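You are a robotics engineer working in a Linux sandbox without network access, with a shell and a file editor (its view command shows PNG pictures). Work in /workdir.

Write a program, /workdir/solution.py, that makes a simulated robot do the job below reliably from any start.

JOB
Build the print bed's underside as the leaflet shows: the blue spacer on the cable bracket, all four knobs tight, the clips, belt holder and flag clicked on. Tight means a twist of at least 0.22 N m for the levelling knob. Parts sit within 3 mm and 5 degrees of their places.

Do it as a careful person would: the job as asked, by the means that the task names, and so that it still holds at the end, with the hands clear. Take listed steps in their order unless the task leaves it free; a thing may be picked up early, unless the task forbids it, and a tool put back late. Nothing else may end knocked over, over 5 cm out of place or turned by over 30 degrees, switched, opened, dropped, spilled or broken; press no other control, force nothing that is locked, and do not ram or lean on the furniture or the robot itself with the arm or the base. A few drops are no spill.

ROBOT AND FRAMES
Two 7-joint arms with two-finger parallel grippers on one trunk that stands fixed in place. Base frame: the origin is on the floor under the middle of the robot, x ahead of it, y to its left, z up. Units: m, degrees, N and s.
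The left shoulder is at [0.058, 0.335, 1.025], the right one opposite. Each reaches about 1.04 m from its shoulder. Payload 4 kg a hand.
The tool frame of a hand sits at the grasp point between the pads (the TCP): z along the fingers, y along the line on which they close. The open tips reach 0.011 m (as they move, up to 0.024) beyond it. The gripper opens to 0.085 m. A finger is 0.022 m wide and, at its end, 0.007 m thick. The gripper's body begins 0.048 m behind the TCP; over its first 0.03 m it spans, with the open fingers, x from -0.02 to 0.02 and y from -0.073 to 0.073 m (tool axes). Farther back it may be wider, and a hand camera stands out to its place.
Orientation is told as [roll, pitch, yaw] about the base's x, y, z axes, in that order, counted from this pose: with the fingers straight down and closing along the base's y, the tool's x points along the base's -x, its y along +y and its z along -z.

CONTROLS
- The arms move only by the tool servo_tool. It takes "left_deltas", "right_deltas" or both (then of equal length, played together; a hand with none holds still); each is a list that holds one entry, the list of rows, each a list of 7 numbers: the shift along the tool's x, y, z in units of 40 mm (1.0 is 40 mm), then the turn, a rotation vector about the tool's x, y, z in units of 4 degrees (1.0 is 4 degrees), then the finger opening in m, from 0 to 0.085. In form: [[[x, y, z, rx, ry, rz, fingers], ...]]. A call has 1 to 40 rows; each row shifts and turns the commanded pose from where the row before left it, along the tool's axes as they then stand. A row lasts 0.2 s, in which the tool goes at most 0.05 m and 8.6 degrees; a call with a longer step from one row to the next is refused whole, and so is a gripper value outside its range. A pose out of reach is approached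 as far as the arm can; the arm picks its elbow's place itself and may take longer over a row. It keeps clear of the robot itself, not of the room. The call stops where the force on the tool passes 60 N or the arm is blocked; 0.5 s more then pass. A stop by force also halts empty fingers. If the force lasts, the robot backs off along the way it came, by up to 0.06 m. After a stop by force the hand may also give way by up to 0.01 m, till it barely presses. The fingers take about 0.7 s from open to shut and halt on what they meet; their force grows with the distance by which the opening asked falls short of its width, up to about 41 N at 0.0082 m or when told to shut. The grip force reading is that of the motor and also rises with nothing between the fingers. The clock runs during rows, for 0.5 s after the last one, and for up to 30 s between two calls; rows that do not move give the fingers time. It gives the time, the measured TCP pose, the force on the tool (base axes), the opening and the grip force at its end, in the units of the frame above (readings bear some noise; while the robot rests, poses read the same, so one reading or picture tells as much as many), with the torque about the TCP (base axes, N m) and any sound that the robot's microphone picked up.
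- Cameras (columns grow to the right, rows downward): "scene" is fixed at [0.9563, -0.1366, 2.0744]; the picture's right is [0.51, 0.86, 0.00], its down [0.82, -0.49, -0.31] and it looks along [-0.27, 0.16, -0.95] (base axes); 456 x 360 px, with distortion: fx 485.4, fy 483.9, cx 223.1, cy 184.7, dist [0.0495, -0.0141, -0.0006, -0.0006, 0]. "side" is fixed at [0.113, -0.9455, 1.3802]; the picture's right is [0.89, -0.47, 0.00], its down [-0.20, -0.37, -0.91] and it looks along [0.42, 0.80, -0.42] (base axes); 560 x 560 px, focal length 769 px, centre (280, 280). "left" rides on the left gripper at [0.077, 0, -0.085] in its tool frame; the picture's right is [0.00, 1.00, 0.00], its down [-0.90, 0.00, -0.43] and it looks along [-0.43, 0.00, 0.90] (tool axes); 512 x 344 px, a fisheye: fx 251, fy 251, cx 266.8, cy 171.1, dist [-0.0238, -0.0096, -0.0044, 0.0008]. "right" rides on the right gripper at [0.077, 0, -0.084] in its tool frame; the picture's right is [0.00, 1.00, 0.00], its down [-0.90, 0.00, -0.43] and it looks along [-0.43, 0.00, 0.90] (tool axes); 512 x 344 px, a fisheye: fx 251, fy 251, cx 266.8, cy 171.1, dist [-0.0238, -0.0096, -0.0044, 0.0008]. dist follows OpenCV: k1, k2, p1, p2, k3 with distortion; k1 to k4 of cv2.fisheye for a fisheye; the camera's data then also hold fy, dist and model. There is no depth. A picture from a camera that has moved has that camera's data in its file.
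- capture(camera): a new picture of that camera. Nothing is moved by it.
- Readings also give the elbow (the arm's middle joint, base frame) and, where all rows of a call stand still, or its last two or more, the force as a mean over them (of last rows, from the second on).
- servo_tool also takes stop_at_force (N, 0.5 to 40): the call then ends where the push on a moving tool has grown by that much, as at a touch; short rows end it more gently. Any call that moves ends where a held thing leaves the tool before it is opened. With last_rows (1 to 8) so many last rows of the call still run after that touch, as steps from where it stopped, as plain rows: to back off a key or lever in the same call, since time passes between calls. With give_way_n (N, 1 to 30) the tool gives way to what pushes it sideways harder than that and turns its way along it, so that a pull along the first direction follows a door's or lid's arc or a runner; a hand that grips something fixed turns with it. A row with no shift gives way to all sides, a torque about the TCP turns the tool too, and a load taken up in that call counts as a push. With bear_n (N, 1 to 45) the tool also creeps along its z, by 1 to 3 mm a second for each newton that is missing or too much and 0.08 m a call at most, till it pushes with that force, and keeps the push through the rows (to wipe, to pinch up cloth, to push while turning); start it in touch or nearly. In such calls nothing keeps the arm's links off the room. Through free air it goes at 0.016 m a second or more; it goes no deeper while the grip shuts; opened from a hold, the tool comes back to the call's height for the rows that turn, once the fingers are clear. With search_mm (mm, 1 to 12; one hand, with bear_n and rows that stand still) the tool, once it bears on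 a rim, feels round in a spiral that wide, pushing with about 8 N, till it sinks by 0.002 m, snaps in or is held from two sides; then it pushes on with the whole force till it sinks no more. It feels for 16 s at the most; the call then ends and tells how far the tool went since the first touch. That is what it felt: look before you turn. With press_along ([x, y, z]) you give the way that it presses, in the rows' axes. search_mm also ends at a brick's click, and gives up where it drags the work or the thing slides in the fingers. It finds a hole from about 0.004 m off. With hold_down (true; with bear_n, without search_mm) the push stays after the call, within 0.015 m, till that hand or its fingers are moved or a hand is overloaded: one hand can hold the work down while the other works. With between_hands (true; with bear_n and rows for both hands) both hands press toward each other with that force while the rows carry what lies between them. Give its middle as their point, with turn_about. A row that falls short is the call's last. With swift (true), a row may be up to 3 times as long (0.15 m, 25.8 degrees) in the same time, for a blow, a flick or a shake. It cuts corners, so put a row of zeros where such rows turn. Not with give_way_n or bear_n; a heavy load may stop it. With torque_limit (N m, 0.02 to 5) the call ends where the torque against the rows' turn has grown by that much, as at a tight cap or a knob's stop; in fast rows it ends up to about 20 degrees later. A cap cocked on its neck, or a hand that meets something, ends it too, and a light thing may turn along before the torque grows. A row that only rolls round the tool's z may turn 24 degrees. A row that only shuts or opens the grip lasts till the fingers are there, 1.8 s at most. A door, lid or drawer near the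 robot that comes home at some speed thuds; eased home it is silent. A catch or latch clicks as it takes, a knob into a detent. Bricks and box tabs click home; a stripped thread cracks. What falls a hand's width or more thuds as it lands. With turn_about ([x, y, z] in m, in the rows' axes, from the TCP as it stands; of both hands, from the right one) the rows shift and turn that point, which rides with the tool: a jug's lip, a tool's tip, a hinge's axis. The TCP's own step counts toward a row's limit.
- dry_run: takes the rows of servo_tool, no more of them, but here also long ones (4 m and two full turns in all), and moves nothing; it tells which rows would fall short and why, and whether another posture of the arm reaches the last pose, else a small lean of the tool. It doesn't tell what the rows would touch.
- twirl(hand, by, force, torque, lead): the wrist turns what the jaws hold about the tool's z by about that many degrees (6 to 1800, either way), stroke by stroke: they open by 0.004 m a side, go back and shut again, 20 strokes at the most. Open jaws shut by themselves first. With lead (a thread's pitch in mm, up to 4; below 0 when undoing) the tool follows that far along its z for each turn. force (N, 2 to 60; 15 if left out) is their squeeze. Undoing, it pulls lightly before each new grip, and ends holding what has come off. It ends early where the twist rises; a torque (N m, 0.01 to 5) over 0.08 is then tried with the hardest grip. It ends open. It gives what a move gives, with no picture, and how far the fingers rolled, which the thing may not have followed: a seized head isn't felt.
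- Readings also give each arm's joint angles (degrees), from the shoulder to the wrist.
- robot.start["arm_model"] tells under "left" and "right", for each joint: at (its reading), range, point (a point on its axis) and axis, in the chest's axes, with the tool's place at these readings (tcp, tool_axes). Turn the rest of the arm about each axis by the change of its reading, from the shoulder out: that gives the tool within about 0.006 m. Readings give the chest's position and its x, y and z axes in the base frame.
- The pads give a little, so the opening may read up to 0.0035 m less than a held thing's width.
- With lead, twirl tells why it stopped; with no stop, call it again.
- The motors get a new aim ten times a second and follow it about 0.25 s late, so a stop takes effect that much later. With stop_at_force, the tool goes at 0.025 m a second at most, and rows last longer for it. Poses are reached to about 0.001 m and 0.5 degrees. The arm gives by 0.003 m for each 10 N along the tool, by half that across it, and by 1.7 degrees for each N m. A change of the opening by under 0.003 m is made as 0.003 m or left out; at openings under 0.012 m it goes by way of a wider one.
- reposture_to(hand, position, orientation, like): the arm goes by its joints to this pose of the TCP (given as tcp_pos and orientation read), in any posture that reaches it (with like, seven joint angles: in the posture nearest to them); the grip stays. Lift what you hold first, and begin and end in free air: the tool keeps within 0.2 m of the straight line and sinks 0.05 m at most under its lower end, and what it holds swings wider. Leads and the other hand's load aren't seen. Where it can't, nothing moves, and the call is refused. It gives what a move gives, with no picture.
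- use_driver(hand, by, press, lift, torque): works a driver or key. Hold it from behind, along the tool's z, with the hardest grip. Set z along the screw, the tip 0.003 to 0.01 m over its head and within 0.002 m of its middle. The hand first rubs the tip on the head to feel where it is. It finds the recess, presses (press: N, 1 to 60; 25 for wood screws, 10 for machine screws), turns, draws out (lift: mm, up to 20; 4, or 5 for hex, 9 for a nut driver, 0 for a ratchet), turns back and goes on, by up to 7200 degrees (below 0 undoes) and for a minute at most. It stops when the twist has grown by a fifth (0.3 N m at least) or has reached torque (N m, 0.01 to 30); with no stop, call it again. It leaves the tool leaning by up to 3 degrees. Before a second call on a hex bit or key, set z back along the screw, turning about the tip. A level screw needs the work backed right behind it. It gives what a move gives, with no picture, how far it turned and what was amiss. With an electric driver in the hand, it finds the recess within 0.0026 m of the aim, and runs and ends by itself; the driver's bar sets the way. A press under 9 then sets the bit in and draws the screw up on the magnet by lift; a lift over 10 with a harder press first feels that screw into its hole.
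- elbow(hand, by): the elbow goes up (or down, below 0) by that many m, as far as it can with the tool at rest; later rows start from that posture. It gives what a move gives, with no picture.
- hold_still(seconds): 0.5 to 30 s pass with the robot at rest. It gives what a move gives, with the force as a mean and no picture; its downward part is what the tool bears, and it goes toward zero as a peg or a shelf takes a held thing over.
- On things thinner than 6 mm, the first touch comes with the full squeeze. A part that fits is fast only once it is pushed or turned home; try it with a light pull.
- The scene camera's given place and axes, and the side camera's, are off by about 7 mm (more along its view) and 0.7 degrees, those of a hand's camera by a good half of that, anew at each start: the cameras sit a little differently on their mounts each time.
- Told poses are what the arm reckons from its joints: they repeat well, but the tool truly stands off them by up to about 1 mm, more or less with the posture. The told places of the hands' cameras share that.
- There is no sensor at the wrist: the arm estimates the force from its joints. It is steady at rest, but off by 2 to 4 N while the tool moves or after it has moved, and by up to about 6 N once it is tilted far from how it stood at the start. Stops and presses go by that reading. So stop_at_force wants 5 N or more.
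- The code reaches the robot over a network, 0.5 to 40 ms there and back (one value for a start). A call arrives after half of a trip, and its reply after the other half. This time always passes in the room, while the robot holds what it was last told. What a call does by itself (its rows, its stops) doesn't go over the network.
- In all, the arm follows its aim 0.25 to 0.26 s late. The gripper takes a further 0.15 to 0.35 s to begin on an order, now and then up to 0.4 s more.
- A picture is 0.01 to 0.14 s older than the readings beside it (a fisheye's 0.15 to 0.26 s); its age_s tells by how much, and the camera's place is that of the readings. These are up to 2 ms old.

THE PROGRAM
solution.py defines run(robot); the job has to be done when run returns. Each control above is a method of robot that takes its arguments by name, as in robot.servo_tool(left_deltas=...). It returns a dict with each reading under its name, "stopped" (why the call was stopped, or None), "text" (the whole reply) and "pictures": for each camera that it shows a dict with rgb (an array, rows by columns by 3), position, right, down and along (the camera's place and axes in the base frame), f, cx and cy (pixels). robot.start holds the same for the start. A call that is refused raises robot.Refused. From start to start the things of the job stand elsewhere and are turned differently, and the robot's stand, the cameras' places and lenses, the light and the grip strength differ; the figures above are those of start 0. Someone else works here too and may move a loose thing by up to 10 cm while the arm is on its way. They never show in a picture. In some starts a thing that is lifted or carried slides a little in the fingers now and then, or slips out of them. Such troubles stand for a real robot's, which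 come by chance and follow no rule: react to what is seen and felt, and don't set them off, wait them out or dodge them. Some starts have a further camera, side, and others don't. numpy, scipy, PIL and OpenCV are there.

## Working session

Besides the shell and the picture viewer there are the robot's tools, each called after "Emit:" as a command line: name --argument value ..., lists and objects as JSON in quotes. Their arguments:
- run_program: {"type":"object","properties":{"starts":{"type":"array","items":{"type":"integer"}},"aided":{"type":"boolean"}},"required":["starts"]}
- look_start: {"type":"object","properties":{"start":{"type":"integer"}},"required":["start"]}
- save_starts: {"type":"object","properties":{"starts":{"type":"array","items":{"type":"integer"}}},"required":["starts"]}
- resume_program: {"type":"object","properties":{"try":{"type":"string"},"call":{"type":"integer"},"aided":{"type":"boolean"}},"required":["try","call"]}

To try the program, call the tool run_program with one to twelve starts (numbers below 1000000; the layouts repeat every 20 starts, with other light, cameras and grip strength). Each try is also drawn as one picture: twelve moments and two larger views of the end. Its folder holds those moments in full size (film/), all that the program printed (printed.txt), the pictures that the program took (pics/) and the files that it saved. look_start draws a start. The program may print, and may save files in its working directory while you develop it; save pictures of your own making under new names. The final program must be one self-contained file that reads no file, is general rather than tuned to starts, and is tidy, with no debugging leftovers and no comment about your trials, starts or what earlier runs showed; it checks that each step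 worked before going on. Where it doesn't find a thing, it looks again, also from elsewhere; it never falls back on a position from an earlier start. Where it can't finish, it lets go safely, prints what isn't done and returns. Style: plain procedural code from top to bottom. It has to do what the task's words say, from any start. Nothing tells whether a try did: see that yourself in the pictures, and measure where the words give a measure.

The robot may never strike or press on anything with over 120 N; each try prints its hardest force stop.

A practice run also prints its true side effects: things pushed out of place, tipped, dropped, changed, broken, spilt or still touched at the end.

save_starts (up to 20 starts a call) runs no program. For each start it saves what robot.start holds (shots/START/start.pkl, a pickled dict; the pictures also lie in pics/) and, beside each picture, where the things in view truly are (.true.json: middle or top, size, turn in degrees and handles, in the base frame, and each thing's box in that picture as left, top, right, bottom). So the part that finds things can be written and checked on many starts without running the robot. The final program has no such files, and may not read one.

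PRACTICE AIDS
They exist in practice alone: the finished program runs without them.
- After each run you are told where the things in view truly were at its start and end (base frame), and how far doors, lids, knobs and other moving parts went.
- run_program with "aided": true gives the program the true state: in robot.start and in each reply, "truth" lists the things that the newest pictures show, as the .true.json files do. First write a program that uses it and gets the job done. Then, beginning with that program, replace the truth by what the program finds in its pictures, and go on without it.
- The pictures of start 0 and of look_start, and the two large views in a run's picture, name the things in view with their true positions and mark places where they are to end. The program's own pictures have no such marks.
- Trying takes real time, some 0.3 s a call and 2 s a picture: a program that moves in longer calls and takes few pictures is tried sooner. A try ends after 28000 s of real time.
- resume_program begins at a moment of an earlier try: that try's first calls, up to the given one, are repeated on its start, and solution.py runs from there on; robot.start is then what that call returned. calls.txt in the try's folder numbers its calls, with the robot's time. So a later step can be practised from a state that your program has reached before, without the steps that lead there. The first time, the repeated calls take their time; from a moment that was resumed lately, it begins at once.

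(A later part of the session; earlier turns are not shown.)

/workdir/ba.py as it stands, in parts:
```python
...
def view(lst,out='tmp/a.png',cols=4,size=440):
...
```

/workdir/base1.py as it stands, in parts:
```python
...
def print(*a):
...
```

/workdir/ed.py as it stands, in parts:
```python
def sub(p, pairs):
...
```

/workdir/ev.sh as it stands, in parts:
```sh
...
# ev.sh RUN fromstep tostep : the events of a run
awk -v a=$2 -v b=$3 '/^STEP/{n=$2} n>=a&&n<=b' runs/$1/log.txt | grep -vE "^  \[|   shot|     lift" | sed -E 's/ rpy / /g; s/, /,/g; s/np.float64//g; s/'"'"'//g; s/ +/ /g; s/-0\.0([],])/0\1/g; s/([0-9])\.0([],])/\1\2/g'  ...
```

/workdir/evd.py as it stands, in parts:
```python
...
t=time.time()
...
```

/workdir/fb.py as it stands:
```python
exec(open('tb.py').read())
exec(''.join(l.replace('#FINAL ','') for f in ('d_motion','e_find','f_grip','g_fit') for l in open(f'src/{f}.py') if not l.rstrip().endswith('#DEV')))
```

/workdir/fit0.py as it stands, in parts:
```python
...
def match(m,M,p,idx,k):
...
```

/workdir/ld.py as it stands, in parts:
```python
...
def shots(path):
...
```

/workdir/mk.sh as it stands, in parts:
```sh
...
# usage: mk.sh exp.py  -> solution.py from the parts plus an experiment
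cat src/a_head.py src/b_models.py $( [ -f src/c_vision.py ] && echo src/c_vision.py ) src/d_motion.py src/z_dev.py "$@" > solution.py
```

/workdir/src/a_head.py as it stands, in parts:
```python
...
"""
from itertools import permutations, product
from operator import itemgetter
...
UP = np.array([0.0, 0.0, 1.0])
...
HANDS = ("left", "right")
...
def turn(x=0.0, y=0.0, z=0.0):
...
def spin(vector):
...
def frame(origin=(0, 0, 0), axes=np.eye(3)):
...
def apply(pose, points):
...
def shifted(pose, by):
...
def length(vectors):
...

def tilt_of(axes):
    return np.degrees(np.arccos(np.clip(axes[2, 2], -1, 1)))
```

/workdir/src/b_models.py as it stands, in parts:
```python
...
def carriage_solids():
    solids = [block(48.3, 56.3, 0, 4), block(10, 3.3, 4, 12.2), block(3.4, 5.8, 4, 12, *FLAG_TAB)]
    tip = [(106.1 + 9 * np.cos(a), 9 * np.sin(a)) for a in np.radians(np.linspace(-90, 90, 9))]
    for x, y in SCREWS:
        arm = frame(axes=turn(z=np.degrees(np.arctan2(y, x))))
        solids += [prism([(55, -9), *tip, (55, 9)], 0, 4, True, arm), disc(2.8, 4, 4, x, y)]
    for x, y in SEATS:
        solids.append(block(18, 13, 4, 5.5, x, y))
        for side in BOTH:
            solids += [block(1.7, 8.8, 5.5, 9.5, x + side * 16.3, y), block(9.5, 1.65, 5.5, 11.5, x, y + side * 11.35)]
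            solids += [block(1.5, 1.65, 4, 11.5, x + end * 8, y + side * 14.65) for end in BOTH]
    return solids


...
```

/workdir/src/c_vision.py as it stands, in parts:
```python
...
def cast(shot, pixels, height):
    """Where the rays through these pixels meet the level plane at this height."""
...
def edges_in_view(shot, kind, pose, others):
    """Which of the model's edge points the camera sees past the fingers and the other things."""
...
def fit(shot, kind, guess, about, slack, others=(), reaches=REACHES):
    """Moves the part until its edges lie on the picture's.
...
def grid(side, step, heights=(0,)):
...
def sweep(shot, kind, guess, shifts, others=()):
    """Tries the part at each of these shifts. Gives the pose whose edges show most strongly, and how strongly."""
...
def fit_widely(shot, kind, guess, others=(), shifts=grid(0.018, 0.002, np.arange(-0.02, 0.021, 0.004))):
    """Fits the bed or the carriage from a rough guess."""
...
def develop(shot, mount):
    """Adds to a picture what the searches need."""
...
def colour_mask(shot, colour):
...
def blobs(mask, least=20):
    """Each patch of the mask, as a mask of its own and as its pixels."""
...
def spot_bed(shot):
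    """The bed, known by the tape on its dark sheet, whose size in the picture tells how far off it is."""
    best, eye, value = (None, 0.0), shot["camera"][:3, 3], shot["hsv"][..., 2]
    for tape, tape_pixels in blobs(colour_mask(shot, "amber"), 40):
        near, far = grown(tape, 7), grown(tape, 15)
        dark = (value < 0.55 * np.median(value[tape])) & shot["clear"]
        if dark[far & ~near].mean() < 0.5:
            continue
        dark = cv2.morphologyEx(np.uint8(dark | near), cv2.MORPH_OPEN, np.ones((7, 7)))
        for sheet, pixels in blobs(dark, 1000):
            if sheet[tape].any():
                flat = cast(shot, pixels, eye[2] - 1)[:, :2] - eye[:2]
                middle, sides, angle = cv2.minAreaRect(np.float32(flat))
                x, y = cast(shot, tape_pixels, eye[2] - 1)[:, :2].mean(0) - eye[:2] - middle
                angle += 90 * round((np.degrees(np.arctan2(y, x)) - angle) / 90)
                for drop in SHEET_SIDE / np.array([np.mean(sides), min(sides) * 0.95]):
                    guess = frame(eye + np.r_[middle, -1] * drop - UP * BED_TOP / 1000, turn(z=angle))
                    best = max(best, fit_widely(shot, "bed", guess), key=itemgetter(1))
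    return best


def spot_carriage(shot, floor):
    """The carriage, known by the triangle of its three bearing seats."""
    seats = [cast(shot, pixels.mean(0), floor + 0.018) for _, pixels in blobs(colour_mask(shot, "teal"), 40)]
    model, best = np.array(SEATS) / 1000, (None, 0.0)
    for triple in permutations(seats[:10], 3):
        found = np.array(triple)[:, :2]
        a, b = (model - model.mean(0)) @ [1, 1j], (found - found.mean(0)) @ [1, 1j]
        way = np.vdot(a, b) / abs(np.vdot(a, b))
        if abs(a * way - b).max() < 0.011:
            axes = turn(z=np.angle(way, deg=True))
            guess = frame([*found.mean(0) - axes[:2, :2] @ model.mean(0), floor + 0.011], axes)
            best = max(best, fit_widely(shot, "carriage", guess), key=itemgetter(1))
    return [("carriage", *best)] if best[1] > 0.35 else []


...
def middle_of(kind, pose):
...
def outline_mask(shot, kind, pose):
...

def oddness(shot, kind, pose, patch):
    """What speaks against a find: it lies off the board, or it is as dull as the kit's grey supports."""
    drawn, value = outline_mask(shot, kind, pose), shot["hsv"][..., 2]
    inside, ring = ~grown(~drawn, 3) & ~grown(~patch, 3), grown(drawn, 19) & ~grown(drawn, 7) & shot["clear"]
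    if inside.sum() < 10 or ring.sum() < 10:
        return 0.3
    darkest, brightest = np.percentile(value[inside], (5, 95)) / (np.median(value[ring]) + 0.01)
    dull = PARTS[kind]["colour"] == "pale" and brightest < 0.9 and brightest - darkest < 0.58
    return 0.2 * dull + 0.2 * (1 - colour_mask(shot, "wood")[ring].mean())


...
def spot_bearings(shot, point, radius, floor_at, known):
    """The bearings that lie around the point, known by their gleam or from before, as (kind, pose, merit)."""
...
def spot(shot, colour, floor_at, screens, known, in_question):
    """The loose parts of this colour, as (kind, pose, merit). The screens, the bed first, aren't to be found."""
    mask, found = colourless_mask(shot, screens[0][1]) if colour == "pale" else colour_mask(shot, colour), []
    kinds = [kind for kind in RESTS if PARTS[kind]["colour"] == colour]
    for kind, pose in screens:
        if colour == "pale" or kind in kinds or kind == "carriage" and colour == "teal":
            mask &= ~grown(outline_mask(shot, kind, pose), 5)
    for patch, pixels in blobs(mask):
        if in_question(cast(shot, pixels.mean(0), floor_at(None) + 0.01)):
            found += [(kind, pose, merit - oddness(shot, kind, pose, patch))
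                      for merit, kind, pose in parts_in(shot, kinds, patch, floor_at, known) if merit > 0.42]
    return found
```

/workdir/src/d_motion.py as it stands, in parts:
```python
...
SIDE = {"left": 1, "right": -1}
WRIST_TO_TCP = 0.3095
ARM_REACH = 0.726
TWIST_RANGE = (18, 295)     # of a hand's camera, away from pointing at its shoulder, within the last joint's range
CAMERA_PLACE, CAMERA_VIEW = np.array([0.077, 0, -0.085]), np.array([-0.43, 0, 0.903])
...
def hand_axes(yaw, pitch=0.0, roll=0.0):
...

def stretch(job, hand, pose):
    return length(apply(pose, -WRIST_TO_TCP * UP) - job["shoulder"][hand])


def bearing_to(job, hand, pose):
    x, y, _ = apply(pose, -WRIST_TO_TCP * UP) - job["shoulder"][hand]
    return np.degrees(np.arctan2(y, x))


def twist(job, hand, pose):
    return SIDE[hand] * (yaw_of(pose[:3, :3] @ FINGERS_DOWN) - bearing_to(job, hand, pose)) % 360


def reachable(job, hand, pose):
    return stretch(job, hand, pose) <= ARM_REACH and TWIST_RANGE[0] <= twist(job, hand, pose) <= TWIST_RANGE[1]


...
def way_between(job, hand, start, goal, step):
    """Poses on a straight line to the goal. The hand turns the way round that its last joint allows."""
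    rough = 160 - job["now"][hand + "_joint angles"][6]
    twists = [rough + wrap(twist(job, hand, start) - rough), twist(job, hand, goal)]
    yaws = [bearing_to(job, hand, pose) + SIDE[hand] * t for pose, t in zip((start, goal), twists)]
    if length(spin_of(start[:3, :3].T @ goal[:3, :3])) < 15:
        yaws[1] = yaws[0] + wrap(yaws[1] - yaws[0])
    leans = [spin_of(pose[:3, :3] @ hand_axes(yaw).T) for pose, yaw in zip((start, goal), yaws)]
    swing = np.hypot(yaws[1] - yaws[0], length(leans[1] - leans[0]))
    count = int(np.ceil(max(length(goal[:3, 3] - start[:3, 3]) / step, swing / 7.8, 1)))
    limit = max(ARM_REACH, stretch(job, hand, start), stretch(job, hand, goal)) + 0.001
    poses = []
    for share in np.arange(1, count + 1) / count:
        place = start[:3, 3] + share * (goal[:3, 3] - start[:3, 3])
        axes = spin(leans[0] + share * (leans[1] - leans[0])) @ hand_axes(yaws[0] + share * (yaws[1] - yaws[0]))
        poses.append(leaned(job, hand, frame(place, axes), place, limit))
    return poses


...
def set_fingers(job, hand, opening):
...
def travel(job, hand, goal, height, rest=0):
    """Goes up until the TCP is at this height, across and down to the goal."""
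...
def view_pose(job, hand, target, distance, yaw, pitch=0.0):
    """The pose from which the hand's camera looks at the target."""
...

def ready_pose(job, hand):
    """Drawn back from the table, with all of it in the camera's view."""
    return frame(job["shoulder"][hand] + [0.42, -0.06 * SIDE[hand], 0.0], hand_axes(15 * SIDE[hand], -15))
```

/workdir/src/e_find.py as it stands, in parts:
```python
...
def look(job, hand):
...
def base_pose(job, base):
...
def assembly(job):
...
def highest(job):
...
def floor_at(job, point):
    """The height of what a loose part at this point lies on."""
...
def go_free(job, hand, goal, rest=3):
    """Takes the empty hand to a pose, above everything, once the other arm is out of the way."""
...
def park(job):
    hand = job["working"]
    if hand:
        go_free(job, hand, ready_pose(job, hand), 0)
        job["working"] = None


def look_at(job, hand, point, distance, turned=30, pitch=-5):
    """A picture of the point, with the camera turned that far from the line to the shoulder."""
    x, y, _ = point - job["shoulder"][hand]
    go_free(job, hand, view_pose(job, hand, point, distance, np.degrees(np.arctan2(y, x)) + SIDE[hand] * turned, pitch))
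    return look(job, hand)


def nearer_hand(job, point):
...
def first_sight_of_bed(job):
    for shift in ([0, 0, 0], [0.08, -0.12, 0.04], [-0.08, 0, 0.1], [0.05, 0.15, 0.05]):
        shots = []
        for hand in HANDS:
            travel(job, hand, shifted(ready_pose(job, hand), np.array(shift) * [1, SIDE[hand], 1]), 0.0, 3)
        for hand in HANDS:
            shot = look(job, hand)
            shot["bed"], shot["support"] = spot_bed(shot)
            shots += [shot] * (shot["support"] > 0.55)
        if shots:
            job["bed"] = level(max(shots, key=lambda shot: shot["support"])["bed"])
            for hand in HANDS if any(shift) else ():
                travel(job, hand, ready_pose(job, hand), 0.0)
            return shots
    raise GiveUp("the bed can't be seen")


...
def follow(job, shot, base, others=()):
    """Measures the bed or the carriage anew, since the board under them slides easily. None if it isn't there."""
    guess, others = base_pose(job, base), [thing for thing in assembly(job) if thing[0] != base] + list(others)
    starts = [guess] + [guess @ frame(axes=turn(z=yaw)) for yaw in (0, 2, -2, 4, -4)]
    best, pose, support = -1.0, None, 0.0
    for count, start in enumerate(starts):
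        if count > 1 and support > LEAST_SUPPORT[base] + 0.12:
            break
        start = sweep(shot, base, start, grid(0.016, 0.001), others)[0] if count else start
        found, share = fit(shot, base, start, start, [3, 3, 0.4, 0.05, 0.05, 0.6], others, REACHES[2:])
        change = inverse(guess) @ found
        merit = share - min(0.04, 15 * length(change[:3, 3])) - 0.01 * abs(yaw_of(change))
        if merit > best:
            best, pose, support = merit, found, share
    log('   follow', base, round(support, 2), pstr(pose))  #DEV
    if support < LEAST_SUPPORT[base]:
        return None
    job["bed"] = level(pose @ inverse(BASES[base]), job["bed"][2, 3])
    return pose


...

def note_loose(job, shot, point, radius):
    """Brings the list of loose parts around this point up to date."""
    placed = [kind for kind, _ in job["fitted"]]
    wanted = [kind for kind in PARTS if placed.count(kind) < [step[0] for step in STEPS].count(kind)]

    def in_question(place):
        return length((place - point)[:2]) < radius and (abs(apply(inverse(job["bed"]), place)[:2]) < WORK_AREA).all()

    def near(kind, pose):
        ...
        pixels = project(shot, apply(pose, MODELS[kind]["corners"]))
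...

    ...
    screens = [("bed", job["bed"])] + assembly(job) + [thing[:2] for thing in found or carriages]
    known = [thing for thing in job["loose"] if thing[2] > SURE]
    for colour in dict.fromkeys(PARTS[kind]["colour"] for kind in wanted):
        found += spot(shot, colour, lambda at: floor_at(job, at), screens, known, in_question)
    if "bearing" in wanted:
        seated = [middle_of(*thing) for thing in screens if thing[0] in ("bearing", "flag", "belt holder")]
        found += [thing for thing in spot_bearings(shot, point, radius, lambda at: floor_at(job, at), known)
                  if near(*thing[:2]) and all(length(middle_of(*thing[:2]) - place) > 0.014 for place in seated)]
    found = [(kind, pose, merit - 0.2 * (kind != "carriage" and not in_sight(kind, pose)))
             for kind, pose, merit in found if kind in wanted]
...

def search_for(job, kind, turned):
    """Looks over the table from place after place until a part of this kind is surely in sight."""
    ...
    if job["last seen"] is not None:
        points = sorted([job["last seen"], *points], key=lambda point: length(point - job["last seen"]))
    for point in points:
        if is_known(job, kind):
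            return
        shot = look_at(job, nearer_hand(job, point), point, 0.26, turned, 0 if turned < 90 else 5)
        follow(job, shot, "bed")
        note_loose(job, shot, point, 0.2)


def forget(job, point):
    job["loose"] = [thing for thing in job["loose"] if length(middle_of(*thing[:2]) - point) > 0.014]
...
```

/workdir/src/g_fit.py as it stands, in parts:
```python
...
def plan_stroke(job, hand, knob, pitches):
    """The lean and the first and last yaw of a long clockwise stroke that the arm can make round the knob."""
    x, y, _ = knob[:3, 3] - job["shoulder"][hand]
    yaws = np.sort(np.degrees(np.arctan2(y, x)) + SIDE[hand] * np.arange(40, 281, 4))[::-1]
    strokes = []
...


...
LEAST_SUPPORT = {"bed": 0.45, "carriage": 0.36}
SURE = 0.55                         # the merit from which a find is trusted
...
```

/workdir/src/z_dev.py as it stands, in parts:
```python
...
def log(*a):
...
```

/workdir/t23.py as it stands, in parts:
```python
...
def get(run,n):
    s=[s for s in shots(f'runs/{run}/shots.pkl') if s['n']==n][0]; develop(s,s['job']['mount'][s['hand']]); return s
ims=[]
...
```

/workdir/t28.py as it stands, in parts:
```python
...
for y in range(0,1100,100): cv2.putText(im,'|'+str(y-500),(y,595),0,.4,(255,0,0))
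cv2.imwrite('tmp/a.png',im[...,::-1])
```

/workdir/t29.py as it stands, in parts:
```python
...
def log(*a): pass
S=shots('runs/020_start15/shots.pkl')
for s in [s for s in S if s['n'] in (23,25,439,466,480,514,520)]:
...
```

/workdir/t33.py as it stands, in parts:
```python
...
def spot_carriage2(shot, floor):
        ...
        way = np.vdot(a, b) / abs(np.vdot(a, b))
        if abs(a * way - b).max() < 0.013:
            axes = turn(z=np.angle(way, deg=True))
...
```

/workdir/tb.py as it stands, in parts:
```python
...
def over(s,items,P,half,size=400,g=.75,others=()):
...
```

```bash
cd /workdir && awk '/^STEP 9/{f=1} /^STEP 10/{f=0} f' runs/021_start4/log.txt | grep -E "shot|seen|SETBACK|  plan" | sed -E "s/\('(flag|knob|clip|belt holder)', \[[^]]*\], [-0-9]+, [0-9]+, [0-9.]+\),? ?//g; s/, /,/g; s/'//g" | cut -c1-200 | tr '\n' ' ' | sed 's/   shot/\n/g' | tr -s ' ' | tail -22 | cut -c1-260
```

```text
 847 left seen [(bearing,[746.2,106.7,753.7],3,0,0.45)] 
 850 right seen [] 
 853 left seen [] 
 855 left seen [] 
 857 left seen [] 
 859 left seen [(bearing,[699.0,7.0,753.7],-2,0,0.54),(bearing,[741.5,110.9,775.7],82,0,0.47),(bearing,[734.4,112.4,753.7],81,0,0.45)] 
 861 left seen [(bearing,[698.8,7.4,753.7],0,0,0.63)] 
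 863 left seen [(bearing,[717.6,122.0,753.7],1,0,0.4)] 
 865 left seen [(bearing,[672.1,130.6,775.7],170,0,0.45),(bearing,[670.1,122.4,753.7],170,0,0.5),(bearing,[716.4,132.1,775.7],-1,0,0.6),(bearing,[715.9,123.2,753.7],-1,0,0.6),(bearing,[669.6,123.2,753.7],-4, 
 867 left seen [(bearing,[697.8,8.3,753.7],-2,0,0.42)] 
 869 left seen [(bearing,[725.7,133.5,775.7],-3,0,0.44)] 
 872 right seen [(bearing,[698.7,8.3,753.7],-2,0,0.8),(bearing,[697.5,17.3,775.7],-1,0,0.55),(bearing,[697.4,21.2,753.7],2,0,0.45)] 
 874 right seen [(bearing,[697.7,8.2,753.7],1,0,0.69),(bearing,[691.8,12.6,775.7],2,0,0.45),(bearing,[691.8,28.7,753.7],2,0,0.43),(bearing,[699.0,8.1,753.7],0,0,0.49)] 
 877 left seen [] 
 880 right seen [] 
 883 left seen [] 
 886 right seen [] 
 889 left seen [(bearing,[666.6,112.6,775.7],-2,0,0.75)] 
 891 left seen [(bearing,[722.5,120.2,753.7],2,0,0.5),(bearing,[718.2,111.5,775.7],-1,0,0.55),(bearing,[722.4,120.2,753.7],2,0,0.33)] plan left pitch 4 cost 116.5 take [718.3,113.2,805.4] rpy [-180.0,-4.0,-91.3] 
 896 left 
 898 left 
 904 left 
```

```bash
cd /workdir && awk '/^STEP 9/{f=1} /^STEP 10/{f=0} f' runs/021_start4/log.txt | grep -E "shot|follow|SETBACK|  plan" | sed -E "s/, /,/g; s/ rpy//" | cut -c1-100 | tr '\n' ' ' | sed 's/   shot/\n/g' | tr -s ' ' | cut -c1-140 | awk 'NR%8==0 || $1>850' | tail -40; cat > t32.py <<'EOF'
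exec(open('fb.py').read())
C={}
def get(run,n):
    if run not in C: C[run]={s['n']:s for s in shots(f'runs/{run}/shots.pkl')}
    s=C[run][min(C[run],key=lambda k:abs(k-n))]; develop(s,s['job']['mount'][s['hand']]); return s
def crops(L,size=300,cols=4,g=.7):
    ims=[]
    for run,n,P,half in L:
        s=get(run,n); im=over(s,[],np.array(P),half,size,g); cv2.putText(im,str(s['n']),(4,14),0,.5,(255,255,0),1); ims.append(im)
    while len(ims)%cols: ims.append(ims[0]*0)
    cv2.imwrite('tmp/a.png',np.vstack([np.hstack(ims[i:i+cols]) for i in range(0,len(ims),cols)])[...,::-1])
EOF
python -c "
exec(open('t32.py').read())
crops([('021_start4',n,(.70,.05,.765),.11) for n in (872,874,889,891)]+[('021_start2',n,(.74,.02,.765),.07) for n in (290,316,318,322)])"
```

```text
 447 left follow bed 0.78 [691.8,75.0,748.5] [-0.0,-0.0,-0.8] 
 467 left follow bed 0.8 [691.4,73.5,748.8] [0.0,0.0,-1.1] 
 486 right follow bed 0.87 [692.0,74.4,748.7] [-0.0,0.0,-0.9] 
 507 left follow bed 0.0 [691.7,72.5,748.8] [0.0,0.0,-0.6] 
 523 left follow bed 0.71 [691.5,73.9,748.4] [0.0,0.0,-0.8] 
 544 right follow bed 0.0 [693.4,75.0,748.8] [0.0,0.0,-0.7] 
 563 left follow bed 0.96 [691.1,75.5,748.8] [-0.0,0.0,-0.9] 
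 590 right follow carriage 0.64 [692.6,73.9,770.9] [-0.0,0.0,-0.9] follow carriage 0.63 [692.7,73.9,770.9] [-0.0,0.0,-0.9] 
 610 right follow bed 0.98 [692.5,75.3,748.8] [-0.0,-0.0,-0.8] 
 629 left follow bed 0.77 [691.5,73.9,748.6] [-0.0,0.0,-0.7] 
 650 right follow bed 0.76 [692.1,74.4,748.6] [-0.0,0.0,-0.8] 
 672 right follow bed 0.0 [691.7,73.8,748.8] [0.0,0.0,-0.7] 
 692 left follow bed 0.76 [691.7,74.3,748.6] [0.0,-0.0,-0.8] 
 710 left follow bed 0.99 [692.4,73.0,748.8] [0.0,-0.0,-0.8] 
 731 right follow bed 0.86 [692.0,74.6,748.7] [-0.0,-0.0,-1.0] 
 752 left follow bed 0.0 [691.4,72.2,748.8] [0.0,0.0,-0.6] 
 772 right follow bed 0.87 [692.3,74.4,749.0] [0.0,-0.0,-0.7] 
 793 left 
 810 right follow bed 0.91 [692.5,74.5,748.7] [0.0,-0.0,-0.8] 
 830 right follow bed 0.87 [692.0,74.4,748.8] [-0.0,-0.0,-0.7] 
 853 left follow bed 0.0 [691.9,74.1,748.8] [0.0,0.0,-0.7] 
 855 left follow bed 0.0 [691.9,74.1,748.8] [0.0,0.0,-0.7] 
 857 left 
 859 left follow bed 0.84 [691.7,74.5,748.6] [-0.0,0.0,-0.8] 
 861 left follow bed 0.71 [691.7,74.2,748.5] [0.0,0.0,-0.7] 
 863 left follow bed 0.76 [691.6,73.8,748.8] [-0.0,0.0,-0.8] 
 865 left follow bed 0.8 [691.7,73.7,748.4] [0.0,-0.0,-0.7] 
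 867 left follow bed 0.93 [691.2,75.4,748.8] [-0.0,0.0,-0.8] 
 869 left follow bed 0.71 [691.8,72.6,749.0] [-0.0,0.0,-0.9] 
 872 right follow bed 0.85 [691.8,74.5,748.5] [-0.0,-0.0,-0.8] 
 874 right follow bed 0.87 [692.3,74.9,748.8] [0.0,0.0,-0.8] 
 877 left follow bed 0.75 [691.5,72.1,749.0] [-0.0,0.0,-0.9] 
 880 right follow bed 0.87 [691.7,75.2,748.9] [-0.0,0.0,-0.8] 
 883 left follow bed 0.97 [675.7,65.4,748.6] [-0.0,0.0,-0.7] 
 886 right follow bed 0.79 [675.8,79.9,748.8] [-0.0,0.0,3.3] 
 889 left 
 891 left plan left pitch 4 cost 116.5 take [718.3,113.2,805.4] [-180.0,-4.0,-91.3] 
 896 left follow carriage 0.5 [691.5,73.9,771.2] [-0.0,0.0,-0.8] 
 898 left follow carriage 0.55 [691.5,74.1,771.2] [0.0,0.0,-0.8] 
 904 left follow carriage 0.62 [691.7,74.0,771.2] [0.0,0.0,-0.9] 
```

View /workdir/tmp/a.png

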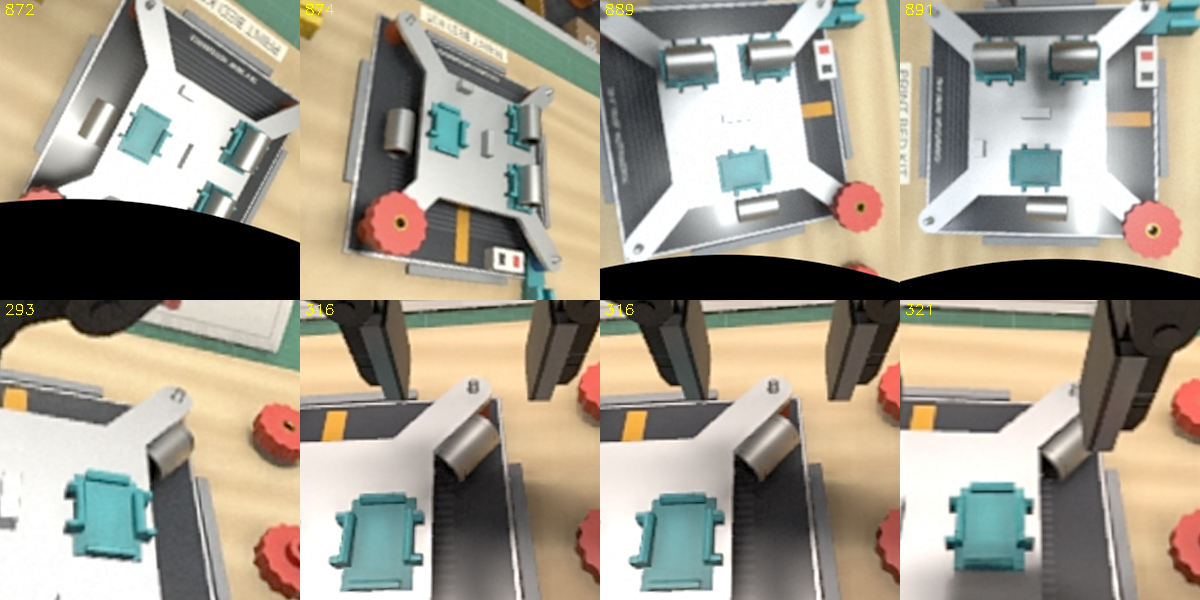

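```bash
cd /workdir
for r in 2 15; do echo "== $r"; awk '/^STEP 14/{f=1} f' runs/021_start$r/log.txt | grep -E "shot|seen|SETBACK|  plan|DROP|GAVE" | sed -E "s/, /,/g; s/'//g; s/ rpy//" | cut -c1-200 | tr '\n' ' ' | sed 's/   shot/\n/g' | tr -s ' ' | head -12 | cut -c1-230; awk '/^STEP 14/{f=1} f' runs/021_start$r/log.txt | grep -A1 DROP | cut -c1-100; done; echo == 6;  awk '/^STEP 1[0-2]/{f=1} f' runs/021_start6/log.txt | grep -E "STEP|shot|seen|SETBACK|  plan|DROP|GAVE" | sed -E "s/\('(flag|knob|bearing|belt holder)', \[[^]]*\], [-0-9]+, [0-9]+, [0-9.]+\),? ?//g; s/, /,/g; s/'//g; s/ rpy//" | cut -c1-200 | tr '\n' ' ' | sed 's/   shot/\n/g' | tr -s ' ' | grep -vE "seen \[\] $" | head -24 | cut -c1-200
```

```text
== 2

 589 right seen [(flag,[638.1,-128.7,749.1],0,0,0.72)] plan right pitch 0 cost 1.2 take [638.1,-128.7,777.1] [180.0,0.0,-0.2] DROP at row 14 of 20 SETBACK it slipped out of the fingers 
 597 right 
 599 right 
 601 right seen [] 
 604 left seen [] 
 607 right seen [] 
 609 right seen [] 
 612 left seen [] 
 614 left seen [] 
 617 right seen [] 
 620 left seen [] 
  DROP at row 14 of 20
  [593] t1219.2 r  21  [654.2, 58.9, 815.8] [-0.3, 0.0, 178.7] F [-0.7, 1.4, 0.7] Tz 0.11 g 0.0 32.2
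== 15

 476 right seen [(flag,[639.9,-135.0,749.0],0,0,0.59)] plan right pitch 0 cost 1.2 take [639.9,-135.0,777.0] [180.0,0.0,0.2] DROP at row 10 of 20 SETBACK it slipped out of the fingers 
 484 right 
 486 right 
 488 right seen [] 
 491 left seen [] 
 494 right seen [] 
 496 right seen [] 
 499 left seen [] 
 501 left seen [] 
 504 right seen [(flag,[648.3,1.7,753.0],0,0,0.48)] 
 507 left seen [] 
  DROP at row 10 of 20
  [480] t968.0 r  17  [653.5, 53.7, 838.4] [0.2, 0.0, 179.2] F [0.2, 0.5, -0.7] Tz -0.01 g 0.0 29.7 
== 6
STEP 10 clip call 308 t 603.0 
 310 right seen [(clip,[636.1,-202.7,748.9],0,0,0.88)] plan right pitch 20 cost 21.5 take [628.2,-202.7,785.9] [180.0,-20.0,-0.2] 
 315 right 
 324 right STEP 11 clip call 324 t 629.2 
 326 right seen [(clip,[700.4,-213.1,748.8],0,0,0.89)] plan right pitch 8 cost 9.5 take [697.2,-213.1,784.8] [180.0,-8.0,-0.2] DROP at row 17 of 25 SETBACK it slipped out of the fingers 
 335 left 
 337 left 
 340 right seen [(clip,[636.2,-272.5,748.9],-1,0,0.92)] plan right pitch 8 cost 9.5 take [633.0,-272.5,784.8] [180.0,-8.0,-0.7] 
 345 right 
 354 right STEP 12 clip call 354 t 689.6 
 364 right seen [(clip,[636.4,52.6,780.8],5,90,0.49),] 
 372 right seen [(clip,[635.9,52.3,780.8],5,90,0.41),] 
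 385 left seen [(clip,[638.5,52.7,780.8],2,90,0.14)] 
 389 left seen [(clip,[636.1,52.1,780.8],4,90,0.45),] 
 421 left seen [(clip,[636.0,52.1,780.8],4,90,0.46),] 
 451 left seen [(clip,[636.2,51.8,780.8],3,90,0.46),] 
 456 right seen [(clip,[636.3,52.5,780.8],5,90,0.49),] 
 481 left seen [] GAVE UP no clip can be found and taken STEP 13 belt holder call 481 t 982.8 
 483 left seen [] plan left pitch 0 cost 3.1 take [636.6,-73.7,777.2] [180.0,0.0,-0.4] DROP at row 13 of 24 SETBACK it slipped out of the fingers 
 491 left 
 493 left 
 497 left seen [] plan shift left cost 46.5 [679.9,-26.1,756.8] [90.0,-0.0,72.2] take [690.4,-26.4,776.5] rpy [-180.0,-10.0,-107.8] 
 506 left seen [] plan shift left cost 46.5 [675.2,228.5,756.8] [90.0,0.0,73.3] take [682.1,226.4,775.9] rpy [180.0,-10.0,-16.7] 
 514 left seen [] plan shift left cost 13.5 [694.0,227.4,756.8] [90.0,-0.0,-66.7] take [668.5,216.4,772.1] rpy [180.0,-60.0,23.3] 
```

```bash
cd /workdir && python -c "
exec(open('t32.py').read())
crops([('021_start2',n,(.66,.04,.775),.07) for n in (597,599,601,604)]+[('021_start15',n,(.65,.01,.765),.07) for n in (484,486,488,504)]+[('021_start6',n,(.65,.05,.78),.05) for n in (335,337,364,389)])"
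```

```text
(no output)
```

View /workdir/tmp/a.png

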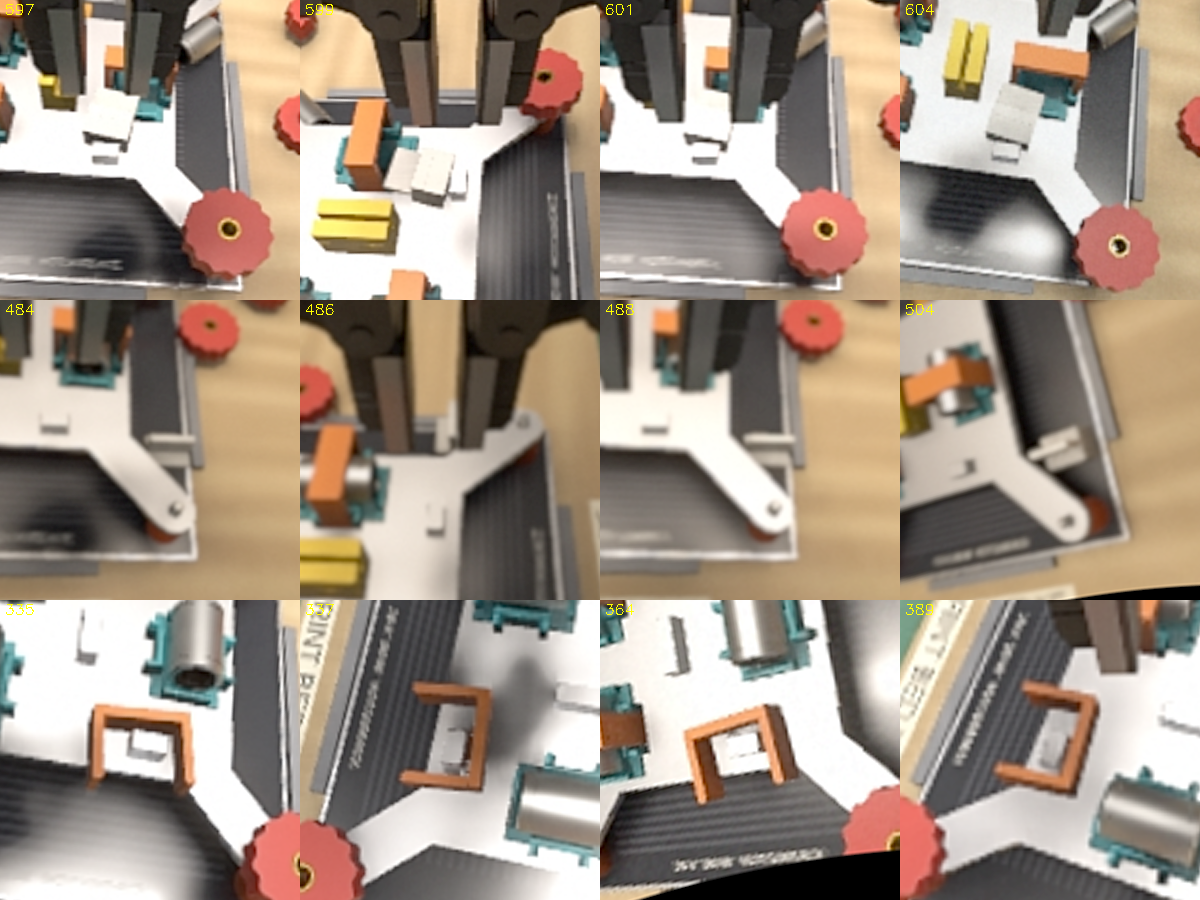

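```bash
cd /workdir
cat > t34.py <<'EOF'
exec(open('fb.py').read())
import re,glob
rows=[]
for run in ('021_start4','021_start6','020_start10','020_start15','020_start23','021_start12'):
    L=open(f'runs/{run}/log.txt').read().splitlines(); fol={}; n=None
    for l in L:
        if l.startswith('   shot'): n=int(l.split()[1])
        m=re.match(r'   follow (\w+) ([\d.]+) (\[.*?\]) rpy (\[.*?\])',l)
        if m and n not in fol: fol[n]=(m[1],float(m[2]),eval(m[3]),eval(m[4]))
    for s in shots(f'runs/{run}/shots.pkl'):
        if s['n'] in fol and s.get('job') and s['job']['bed'] is not None:
            j=s['job']; base,sup,p,r=fol[s['n']]
            if sup<LEAST_SUPPORT[base]: continue
            s['camera']=s['told']@j['mount'][s['hand']]
            others=[t for t in assembly(j) if t[0]!=base]+([(j['held'][0],s['tool']@j['held'][1])] if j['held'] else [])
            P=frame(np.array(p)/1000,turn(*r)); idx=edges_in_view(s,base,P,others)
            jump=length((P-base_pose(j,base))[:2,3])*1000
            rows.append((run,s['n'],base,bool(j['held']),len(idx),round(jump,1),sup,round(float(length(P[:3,3]-s['camera'][:3,3])),2)))
for base in ('bed','carriage'):
    for held in (True,False):
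        c=[r[4] for r in rows if r[2]==base and r[3]==held]; print(base,held,len(c),np.percentile(c,(0,2,10,50,100)))
for r in rows:
    if r[5]>3.5: print(r)
EOF
python t34.py | sed 's/np.float64//'; cat evd.py ds.py | head -70
```

```text
bed True 49 [ 20.    42.08  53.4  310.   486.  ]
bed False 713 [ 15.  19.  43. 269. 733.]
carriage True 42 [ 421.   441.5  574.5  774.5 1114. ]
carriage False 90 [ 574.    683.34  738.9  1116.   1553.  ]
('021_start4', 569, 'bed', False, 336, (3.6), 0.76, 0.46)
('021_start4', 572, 'bed', False, 113, (3.8), 0.86, 0.45)
('021_start4', 575, 'bed', False, 19, (18.9), 0.97, 0.64)
('021_start4', 578, 'bed', False, 41, (19.9), 0.6, 0.62)
('021_start4', 588, 'carriage', False, 1195, (3.8), 0.6, 0.21)
('021_start4', 883, 'bed', False, 19, (18.8), 0.97, 0.64)
('021_start4', 886, 'bed', False, 30, (14.5), 0.79, 0.63)
('021_start4', 896, 'carriage', True, 701, (16.8), 0.5, 0.17)
('020_start15', 102, 'bed', False, 491, (4.0), 0.78, 0.19)
('020_start15', 517, 'bed', False, 43, (3.7), 0.99, 0.4)
('020_start15', 522, 'bed', False, 38, (3.8), 0.97, 0.38)
('020_start15', 625, 'bed', False, 43, (3.8), 0.99, 0.4)
('020_start15', 630, 'bed', False, 38, (3.9), 0.95, 0.38)
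('020_start15', 792, 'bed', False, 37, (4.0), 0.98, 0.38)
('020_start15', 841, 'bed', False, 43, (3.7), 0.99, 0.4)
('020_start15', 895, 'bed', False, 43, (4.0), 0.99, 0.4)
('020_start15', 949, 'bed', False, 43, (3.6), 0.99, 0.4)
('020_start15', 1038, 'bed', False, 68, (15.5), 0.98, 0.3)
('020_start15', 1041, 'bed', False, 557, (15.6), 0.67, 0.28)
('020_start15', 1057, 'bed', False, 43, (3.6), 0.99, 0.4)
('020_start23', 501, 'bed', False, 19, (4.4), 1.0, 0.38)
"""evaluate spot() on the labelled shots: python evd.py colour [stride] [extra.py]"""
exec(open('tb.py').read())
import sys,collections
from multiprocessing import Pool
for f in sys.argv[3:]: exec(open(f).read())
COL=sys.argv[1].split(',')
DS=pickle.load(open('tmp/ds.pkl','rb'))[::int(sys.argv[2])]
KNOWN=globals().get('KNOWN',lambda s:[])
def one(i):
    s=dict(DS[i]); s['rgb']=cv2.imdecode(np.frombuffer(s['png'],np.uint8),1); j=s['job']
    develop(s,j['mount'][s['hand']]); eye=s['camera'][:3,3]
    asm=[('bed',j['bed'])]+[(k,j['bed']@p) for k,p in j['fitted']]+[t for t in s['there'] if t[0]=='carriage']
    z=j['bed'][2,3]
    def floor(p):
        if p is None: return z
        x,y,_=abs(apply(inverse(j['bed']),p)); return z+.026 if x<.048 and y<.056 and len(j['fitted'])>5 else z+.004*(max(x,y)<.09)
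    mid=cast(s,[s['cx'],s['cy']],z); rows=[]
    for col in COL:
        F=spot(s,col,floor,asm,KNOWN(s),lambda at:length((at-mid)[:2])<.2 and (abs(apply(inverse(j['bed']),at))[:2]<(.2,.48)).all()); used=set()
        if col=='pale': F+=[f for f in spot_bearings(s,mid,.2,floor,[]) if all(length(middle_of(*f[:2])-middle_of(*a))>.014 for a in asm if a[0]=='bearing') and length((f[1][:3,3]-mid)[:2])<.2 and (abs(apply(inverse(j['bed']),f[1][:3,3]))[:2]<(.2,.48)).all() and f[2]>.3]
        for k,M in s['there']:
            if k=='carriage' or PARTS[k]['colour']!=col: continue
            px=project(s,apply(M,MODELS[k]['corners'])); P=middle_of(k,M)
            vis=in_picture(s,px).all() and s['clear'][tuple(np.int32(px).T[::-1])].all() and length((P-mid)[:2])<.18
            near=[(q,f) for q,f in enumerate(F) if length((middle_of(*f[:2])-P)[:2])<.014]
            used|={q for q,_ in near}
            if vis:
                f=max((x[1] for x in near),key=lambda x:x[2]) if near else None
                ok=f is not None and f[0]==k and tilt_of(f[1])<10
                rows.append(('T',k,i,round(length(P-eye),2),f and round(f[2],2),ok,f and (middle_of(*f[:2])-P)*1000,f and wrap(yaw_of(f[1])-yaw_of(M),PARTS[k]["period"] or 1),f,P))
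        rows+=[('F',f[0],i,round(length(f[1][:3,3]-eye),2),round(f[2],2),False,middle_of(*f[:2])*1000,tilt_of(f[1]),f) for q,f in enumerate(F) if q not in used]
    return rows
t=time.time()
with Pool(2) as p: R=sum(p.map(one,range(len(DS)),8),[])
pickle.dump((R,int(sys.argv[2])),open('tmp/evd.pkl','wb'))
print('time/shot',round((time.time()-t)/len(DS)*2,2))
for k in PARTS:
    for nm,lo,hi in (('near',0,.215),('far',.215,1)):
        T=[r for r in R if r[0]=='T' and r[1]==k and lo<=r[3]<hi]
        if not T: continue
        good=[r for r in T if r[5]]; 
        e=np.array([length(r[6][:2]) for r in good]); y=np.array([abs(r[7]) for r in good]); m=np.array([r[4] for r in good])
        print(f"{k:13s}{nm:5s} n {len(T):3d} miss {sum(r[4] is None for r in T):3d} wrong {sum(r[4] is not None and not r[5] for r in T):3d}", f"merit p5/50 {np.percentile(m,5):.2f} {np.median(m):.2f} <.5: {(m<.5).sum()} err p50/95 {np.median(e):.1f} {np.percentile(e,95):.1f} >3.5: {(e>3.5).sum()} yaw>5: {(y>5).sum()}" if good else '', np.array([r[6][:2] for r in good]).mean(0).round(1), np.array([r[6][:2] for r in good]).std(0).round(1))
    Fs=[r for r in R if r[0]=='F' and r[1]==k]
    if Fs:
        c=collections.defaultdict(list)
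        for r in Fs: c[tuple(np.round(r[6][:2]/25).astype(int)*25)].append(r[4])
        print('   false',len(Fs),[(int(a),int(b),len(v),float(max(v))) for (a,b),v in sorted(c.items(),key=lambda t:-max(t[1]))][:9])
"""labelled shots: python ds.py -> tmp/ds.pkl"""
exec(open('tb.py').read())
import re,glob,sys
out=[]
for run in sorted(glob.glob('runs/015_start*'))+sorted(glob.glob('runs/014_start*'))+['runs/018_start6']:
    takes=[];n=0
    for l in open(run+'/log.txt'):
        m=re.match(r'   shot (\d+)',l)
        if m: n=int(m[1])
        m=re.match(r'  plan .* take \[([-\d.]+), ([-\d.]+)',l)
        if m: takes.append((n,np.array([float(m[1]),float(m[2])])/1000))
    last=[]
    for s in shots(run+'/shots.pkl'):
        j=s['job']
        if j['bed'] is None or j['held'] or np.allclose(j['mount']['left'],np.eye(4)): continue
        if length((j['bed']-B0)[:2,3])>.006: continue
        t=s['tool'][:3,3]
        if sum(length(t-u)<.004 for u in last)>=1: continue
        last.append(t)
        D=frame((j['bed']-B0)[:3,3])
        nf=[k for k,_ in j['fitted']]
        there=[(k,D@M) for k,M in KIT if not any(m<s['n'] and length(middle_of(k,D@M)[:2]-p)<.03 for m,p in takes) and nf.count(k)<[a for a,_ in KIT].count(k)]
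```

```bash
cd /workdir && cp -r src tmp/src_021 && cat ed.py && cat > tmp/e1.py <<'EOF'
from ed import *
# ---- parking and crossing
sub('d_motion',[
("TWIST_RANGE = (18, 295) ","CROSSING = 0.545            # how far a wrist may go from its shoulder toward the other arm\nTWIST_RANGE = (18, 295) "),
("""    return stretch(job, hand, pose) <= ARM_REACH and TWIST_RANGE[0] <= twist(job, hand, pose) <= TWIST_RANGE[1]
""","""    offset = wrist_offset(job, hand, pose)
    return (length(offset) <= ARM_REACH and -SIDE[hand] * offset[1] <= CROSSING
            and TWIST_RANGE[0] <= twist(job, hand, pose) <= TWIST_RANGE[1])
"""),
("""def stretch(job, hand, pose):
    return length(apply(pose, -WRIST_TO_TCP * UP) - job["shoulder"][hand])


def bearing_to(job, hand, pose):
    x, y, _ = apply(pose, -WRIST_TO_TCP * UP) - job["shoulder"][hand]
    return np.degrees(np.arctan2(y, x))
""","""def wrist_offset(job, hand, pose):
    return apply(pose, -WRIST_TO_TCP * UP) - job["shoulder"][hand]


def stretch(job, hand, pose):
    return length(wrist_offset(job, hand, pose))


def heading_to(job, hand, pose):
    return heading_of(wrist_offset(job, hand, pose))
"""),
("bearing_to(job, hand, pose)) % 360","heading_to(job, hand, pose)) % 360"),
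("yaws = [bearing_to(job","yaws = [heading_to(job"),
('''def ready_pose(job, hand):
    """Drawn back from the table, with all of it in the camera's view."""
    return frame(job["shoulder"][hand] + [0.42, -0.06 * SIDE[hand], 0.0], hand_axes(15 * SIDE[hand], -15))
''','''def lookout_pose(job, hand):
    """Drawn back from the table, with all of it in the camera's view."""
    return frame(job["shoulder"][hand] + [0.42, -0.06 * SIDE[hand], 0.0], hand_axes(15 * SIDE[hand], -15))


def park_pose(job, hand):
    """Out of the other arm's way."""
    return frame(job["shoulder"][hand] + [0.37, 0.11 * SIDE[hand], 0.0], hand_axes(55 * SIDE[hand], -5))
''')])
sub('a_head',[('''def tilt_of(axes):''','''def heading_of(vector):
    return np.degrees(np.arctan2(vector[1], vector[0]))


def tilt_of(axes):''')])
sub('b_models',[("turn(z=np.degrees(np.arctan2(y, x)))","turn(z=heading_of((x, y)))")])
sub('c_vision',[
("""                x, y = cast(shot, tape_pixels, eye[2] - 1)[:, :2].mean(0) - eye[:2] - middle
                angle += 90 * round((np.degrees(np.arctan2(y, x)) - angle) / 90)
""","""                to_tape = cast(shot, tape_pixels, eye[2] - 1)[:, :2].mean(0) - eye[:2] - middle
                angle += 90 * round((heading_of(to_tape) - angle) / 90)
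"""),
('''def spot_carriage(shot, floor):
    """The carriage, known by the triangle of its three bearing seats."""''','''def fit_carriage(shot, guess):
    """Fits the carriage, which lies aslant if it has been dropped. Gives its pose and its merit."""
    best, shifts = fit_widely(shot, "carriage", guess), grid(0.018, 0.003, np.arange(-0.018, 0.019, 0.006))
    for tilt, count in ((7, 6), (16, 10)):
        for way in np.arange(count) * 360 / count:
            start = sweep(shot, "carriage", guess @ frame(axes=spin(tilt * turn(z=way)[0])), shifts)[0]
            pose, support = fit(shot, "carriage", start, start, [8, 8, 8, 4, 4, 4])
            best = max(best, (pose, support - 0.04), key=itemgetter(1))
    return best


def spot_carriage(shot, floor):
    """The carriage, known by the triangle of its three bearing seats."""'''),
("if abs(a * way - b).max() < 0.011:","if abs(a * way - b).max() < 0.013:"),
("""best = max(best, fit_widely(shot, "carriage", guess), key=itemgetter(1))
    return [("carriage", *best)] if best[1] > 0.35 else []""","""best = max(best, fit_carriage(shot, guess), key=itemgetter(1))
    return [("carriage", best[0], best[1] + 0.1)] if best[1] > 0.35 else []"""),
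('''def oddness(shot, kind, pose, patch):
    """What speaks against a find: it lies off the board, or it is as dull as the kit's grey supports."""''',
'''def oddness(shot, kind, pose, patch, ground):
    """What speaks against a find: it lies on none of the likely ground, or it is as dull as the kit's grey supports."""'''),
('''0.2 * (1 - colour_mask(shot, "wood")[ring].mean())''','''0.2 * (1 - ground[ring].mean())'''),
("""    for patch, pixels in blobs(mask):
        if in_question""","""    bed = outline_mask(shot, "sheet", screens[0][1]) | outline_mask(shot, "rim", screens[0][1])
    ground = np.maximum(colour_mask(shot, "wood"), bed * (0.5 if colour == "pale" else 0.9))
    for patch, pixels in blobs(mask):
        if in_question"""),
("oddness(shot, kind, pose, patch))\n","oddness(shot, kind, pose, patch, ground))\n"),
])
sub('e_find',[
("go_free(job, hand, ready_pose(job, hand), 0)","go_free(job, hand, park_pose(job, hand), 0)"),
("shifted(ready_pose(job, hand)","shifted(lookout_pose(job, hand)"),
("""            for hand in HANDS if any(shift) else ():
                travel(job, hand, ready_pose(job, hand), 0.0)
""","""            job["working"] = "left"
"""),
("""    x, y, _ = point - job["shoulder"][hand]
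    go_free(job, hand, view_pose(job, hand, point, distance, np.degrees(np.arctan2(y, x)) + SIDE[hand] * turned, pitch))
    return look(job, hand)
""","""    yaw = heading_of(point - job["shoulder"][hand]) + SIDE[hand] * turned
    go_free(job, hand, view_pose(job, hand, point, max(distance, 0.16 + highest(job) - point[2]), yaw, pitch), 1)
    set_fingers(job, hand, 0.085)
    return look(job, hand)
"""),
("""    x, y, _ = point - job["shoulder"][hand]
    job["opening"][hand] = 0.0
    go_free(job, hand, frame(point + UP * 0.005, hand_axes(np.degrees(np.arctan2(y, x)) + SIDE[hand] * 30)), 1)
""","""    yaw = heading_of(point - job["shoulder"][hand]) + SIDE[hand] * 30
    job["opening"][hand] = 0.0
    go_free(job, hand, frame(point + UP * 0.005, hand_axes(yaw)), 1)
"""),
("""    if support < LEAST_SUPPORT[base]:
        return None
""","""    glimpsed = len(edges_in_view(shot, base, pose, others)) < 100
    if support < LEAST_SUPPORT[base] or glimpsed and length((pose - guess)[:2, 3]) > 0.003:
        return None
"""),
("""        seated = [middle_of(*thing) for thing in screens if thing[0] in ("bearing", "flag", "belt holder")]
        found += [thing for thing in spot_bearings(shot, point, radius, lambda at: floor_at(job, at), known)
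                  if near(*thing[:2]) and all(length(middle_of(*thing[:2]) - place) > 0.014 for place in seated)]
""","""        seated = [middle_of(*thing) for thing in screens if thing[0] in ("bearing", "flag", "belt holder")]
        found += [(kind, pose, merit) for kind, pose, merit in spot_bearings(shot, point, radius, floor, known)
                  if near(kind, pose) and not any(in_line(shot, middle_of(kind, pose), place) for place in seated)]
"""),
("found += spot(shot, colour, lambda at: floor_at(job, at), screens, known, in_question)","found += spot(shot, colour, floor, screens, known, in_question)"),
("""    known = [thing for thing in job["loose"] if thing[2] > SURE]
""","""    known, floor = [thing for thing in job["loose"] if thing[2] > SURE], partial(floor_at, job)
"""),
('''def note_loose(job, shot, point, radius):''','''def in_line(shot, one, other):
    """Whether the camera sees these two points one behind the other."""
    eye = shot["camera"][:3, 3]
    return length(np.cross(other - eye, one - eye)) < 0.013 * length(one - eye)


def note_loose(job, shot, point, radius):'''),
('''def search_for(job, kind, turned):''','''def survey(job, point, turned):
    shot = look_at(job, nearer_hand(job, point), point, 0.26, turned, 0 if turned < 90 else 5)
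    follow(job, shot, "bed")
    note_loose(job, shot, point, 0.2)


def search_for(job, kind, turned):'''),
("""        points = sorted([job["last seen"], *points], key=lambda point: length(point - job["last seen"]))
""","""        survey(job, job["last seen"], turned)
        points.sort(key=lambda point: length(point - job["last seen"]))
"""),
("""        shot = look_at(job, nearer_hand(job, point), point, 0.26, turned, 0 if turned < 90 else 5)
        follow(job, shot, "bed")
        note_loose(job, shot, point, 0.2)


def forget""","""        survey(job, point, turned)


def forget"""),
])
sub('a_head',[("from itertools","from functools import partial\nfrom itertools")])
sub('g_fit',[("""    x, y, _ = knob[:3, 3] - job["shoulder"][hand]
    yaws = np.sort(np.degrees(np.arctan2(y, x)) + SIDE[hand]""","""    yaws = np.sort(heading_of(knob[:3, 3] - job["shoulder"][hand]) + SIDE[hand]""")])
EOF
PYTHONPATH=. python tmp/e1.py && grep -n "bearing_to\|ready_pose\|arctan2" src/*.py
```

```text
def sub(p, pairs):
    p='src/'+p+'.py'; s=open(p).read()
    for a,b in pairs:
        assert s.count(a)==1,(p,a,s.count(a))
        s=s.replace(a,b)
    open(p,'w').write(s)
def between(p,a,b,new):
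    p='src/'+p+'.py'; s=open(p).read(); i=s.index(a); j=s.index(b,i) if b else len(s)
    open(p,'w').write(s[:i]+new+s[j:])
src/a_head.py:72:    return np.degrees(np.arctan2(axes[1, 0] - axes[0, 1], axes[0, 0] + axes[1, 1]))
src/a_head.py:76:    return np.degrees(np.arctan2(vector[1], vector[0]))
src/c_vision.py:17:    angle = np.arctan2(radius, local[..., 2])
src/f_grip.py:116:        axes = hand_axes(np.degrees(np.arctan2(-sense * side[0], sense * side[1])), pitch)
```

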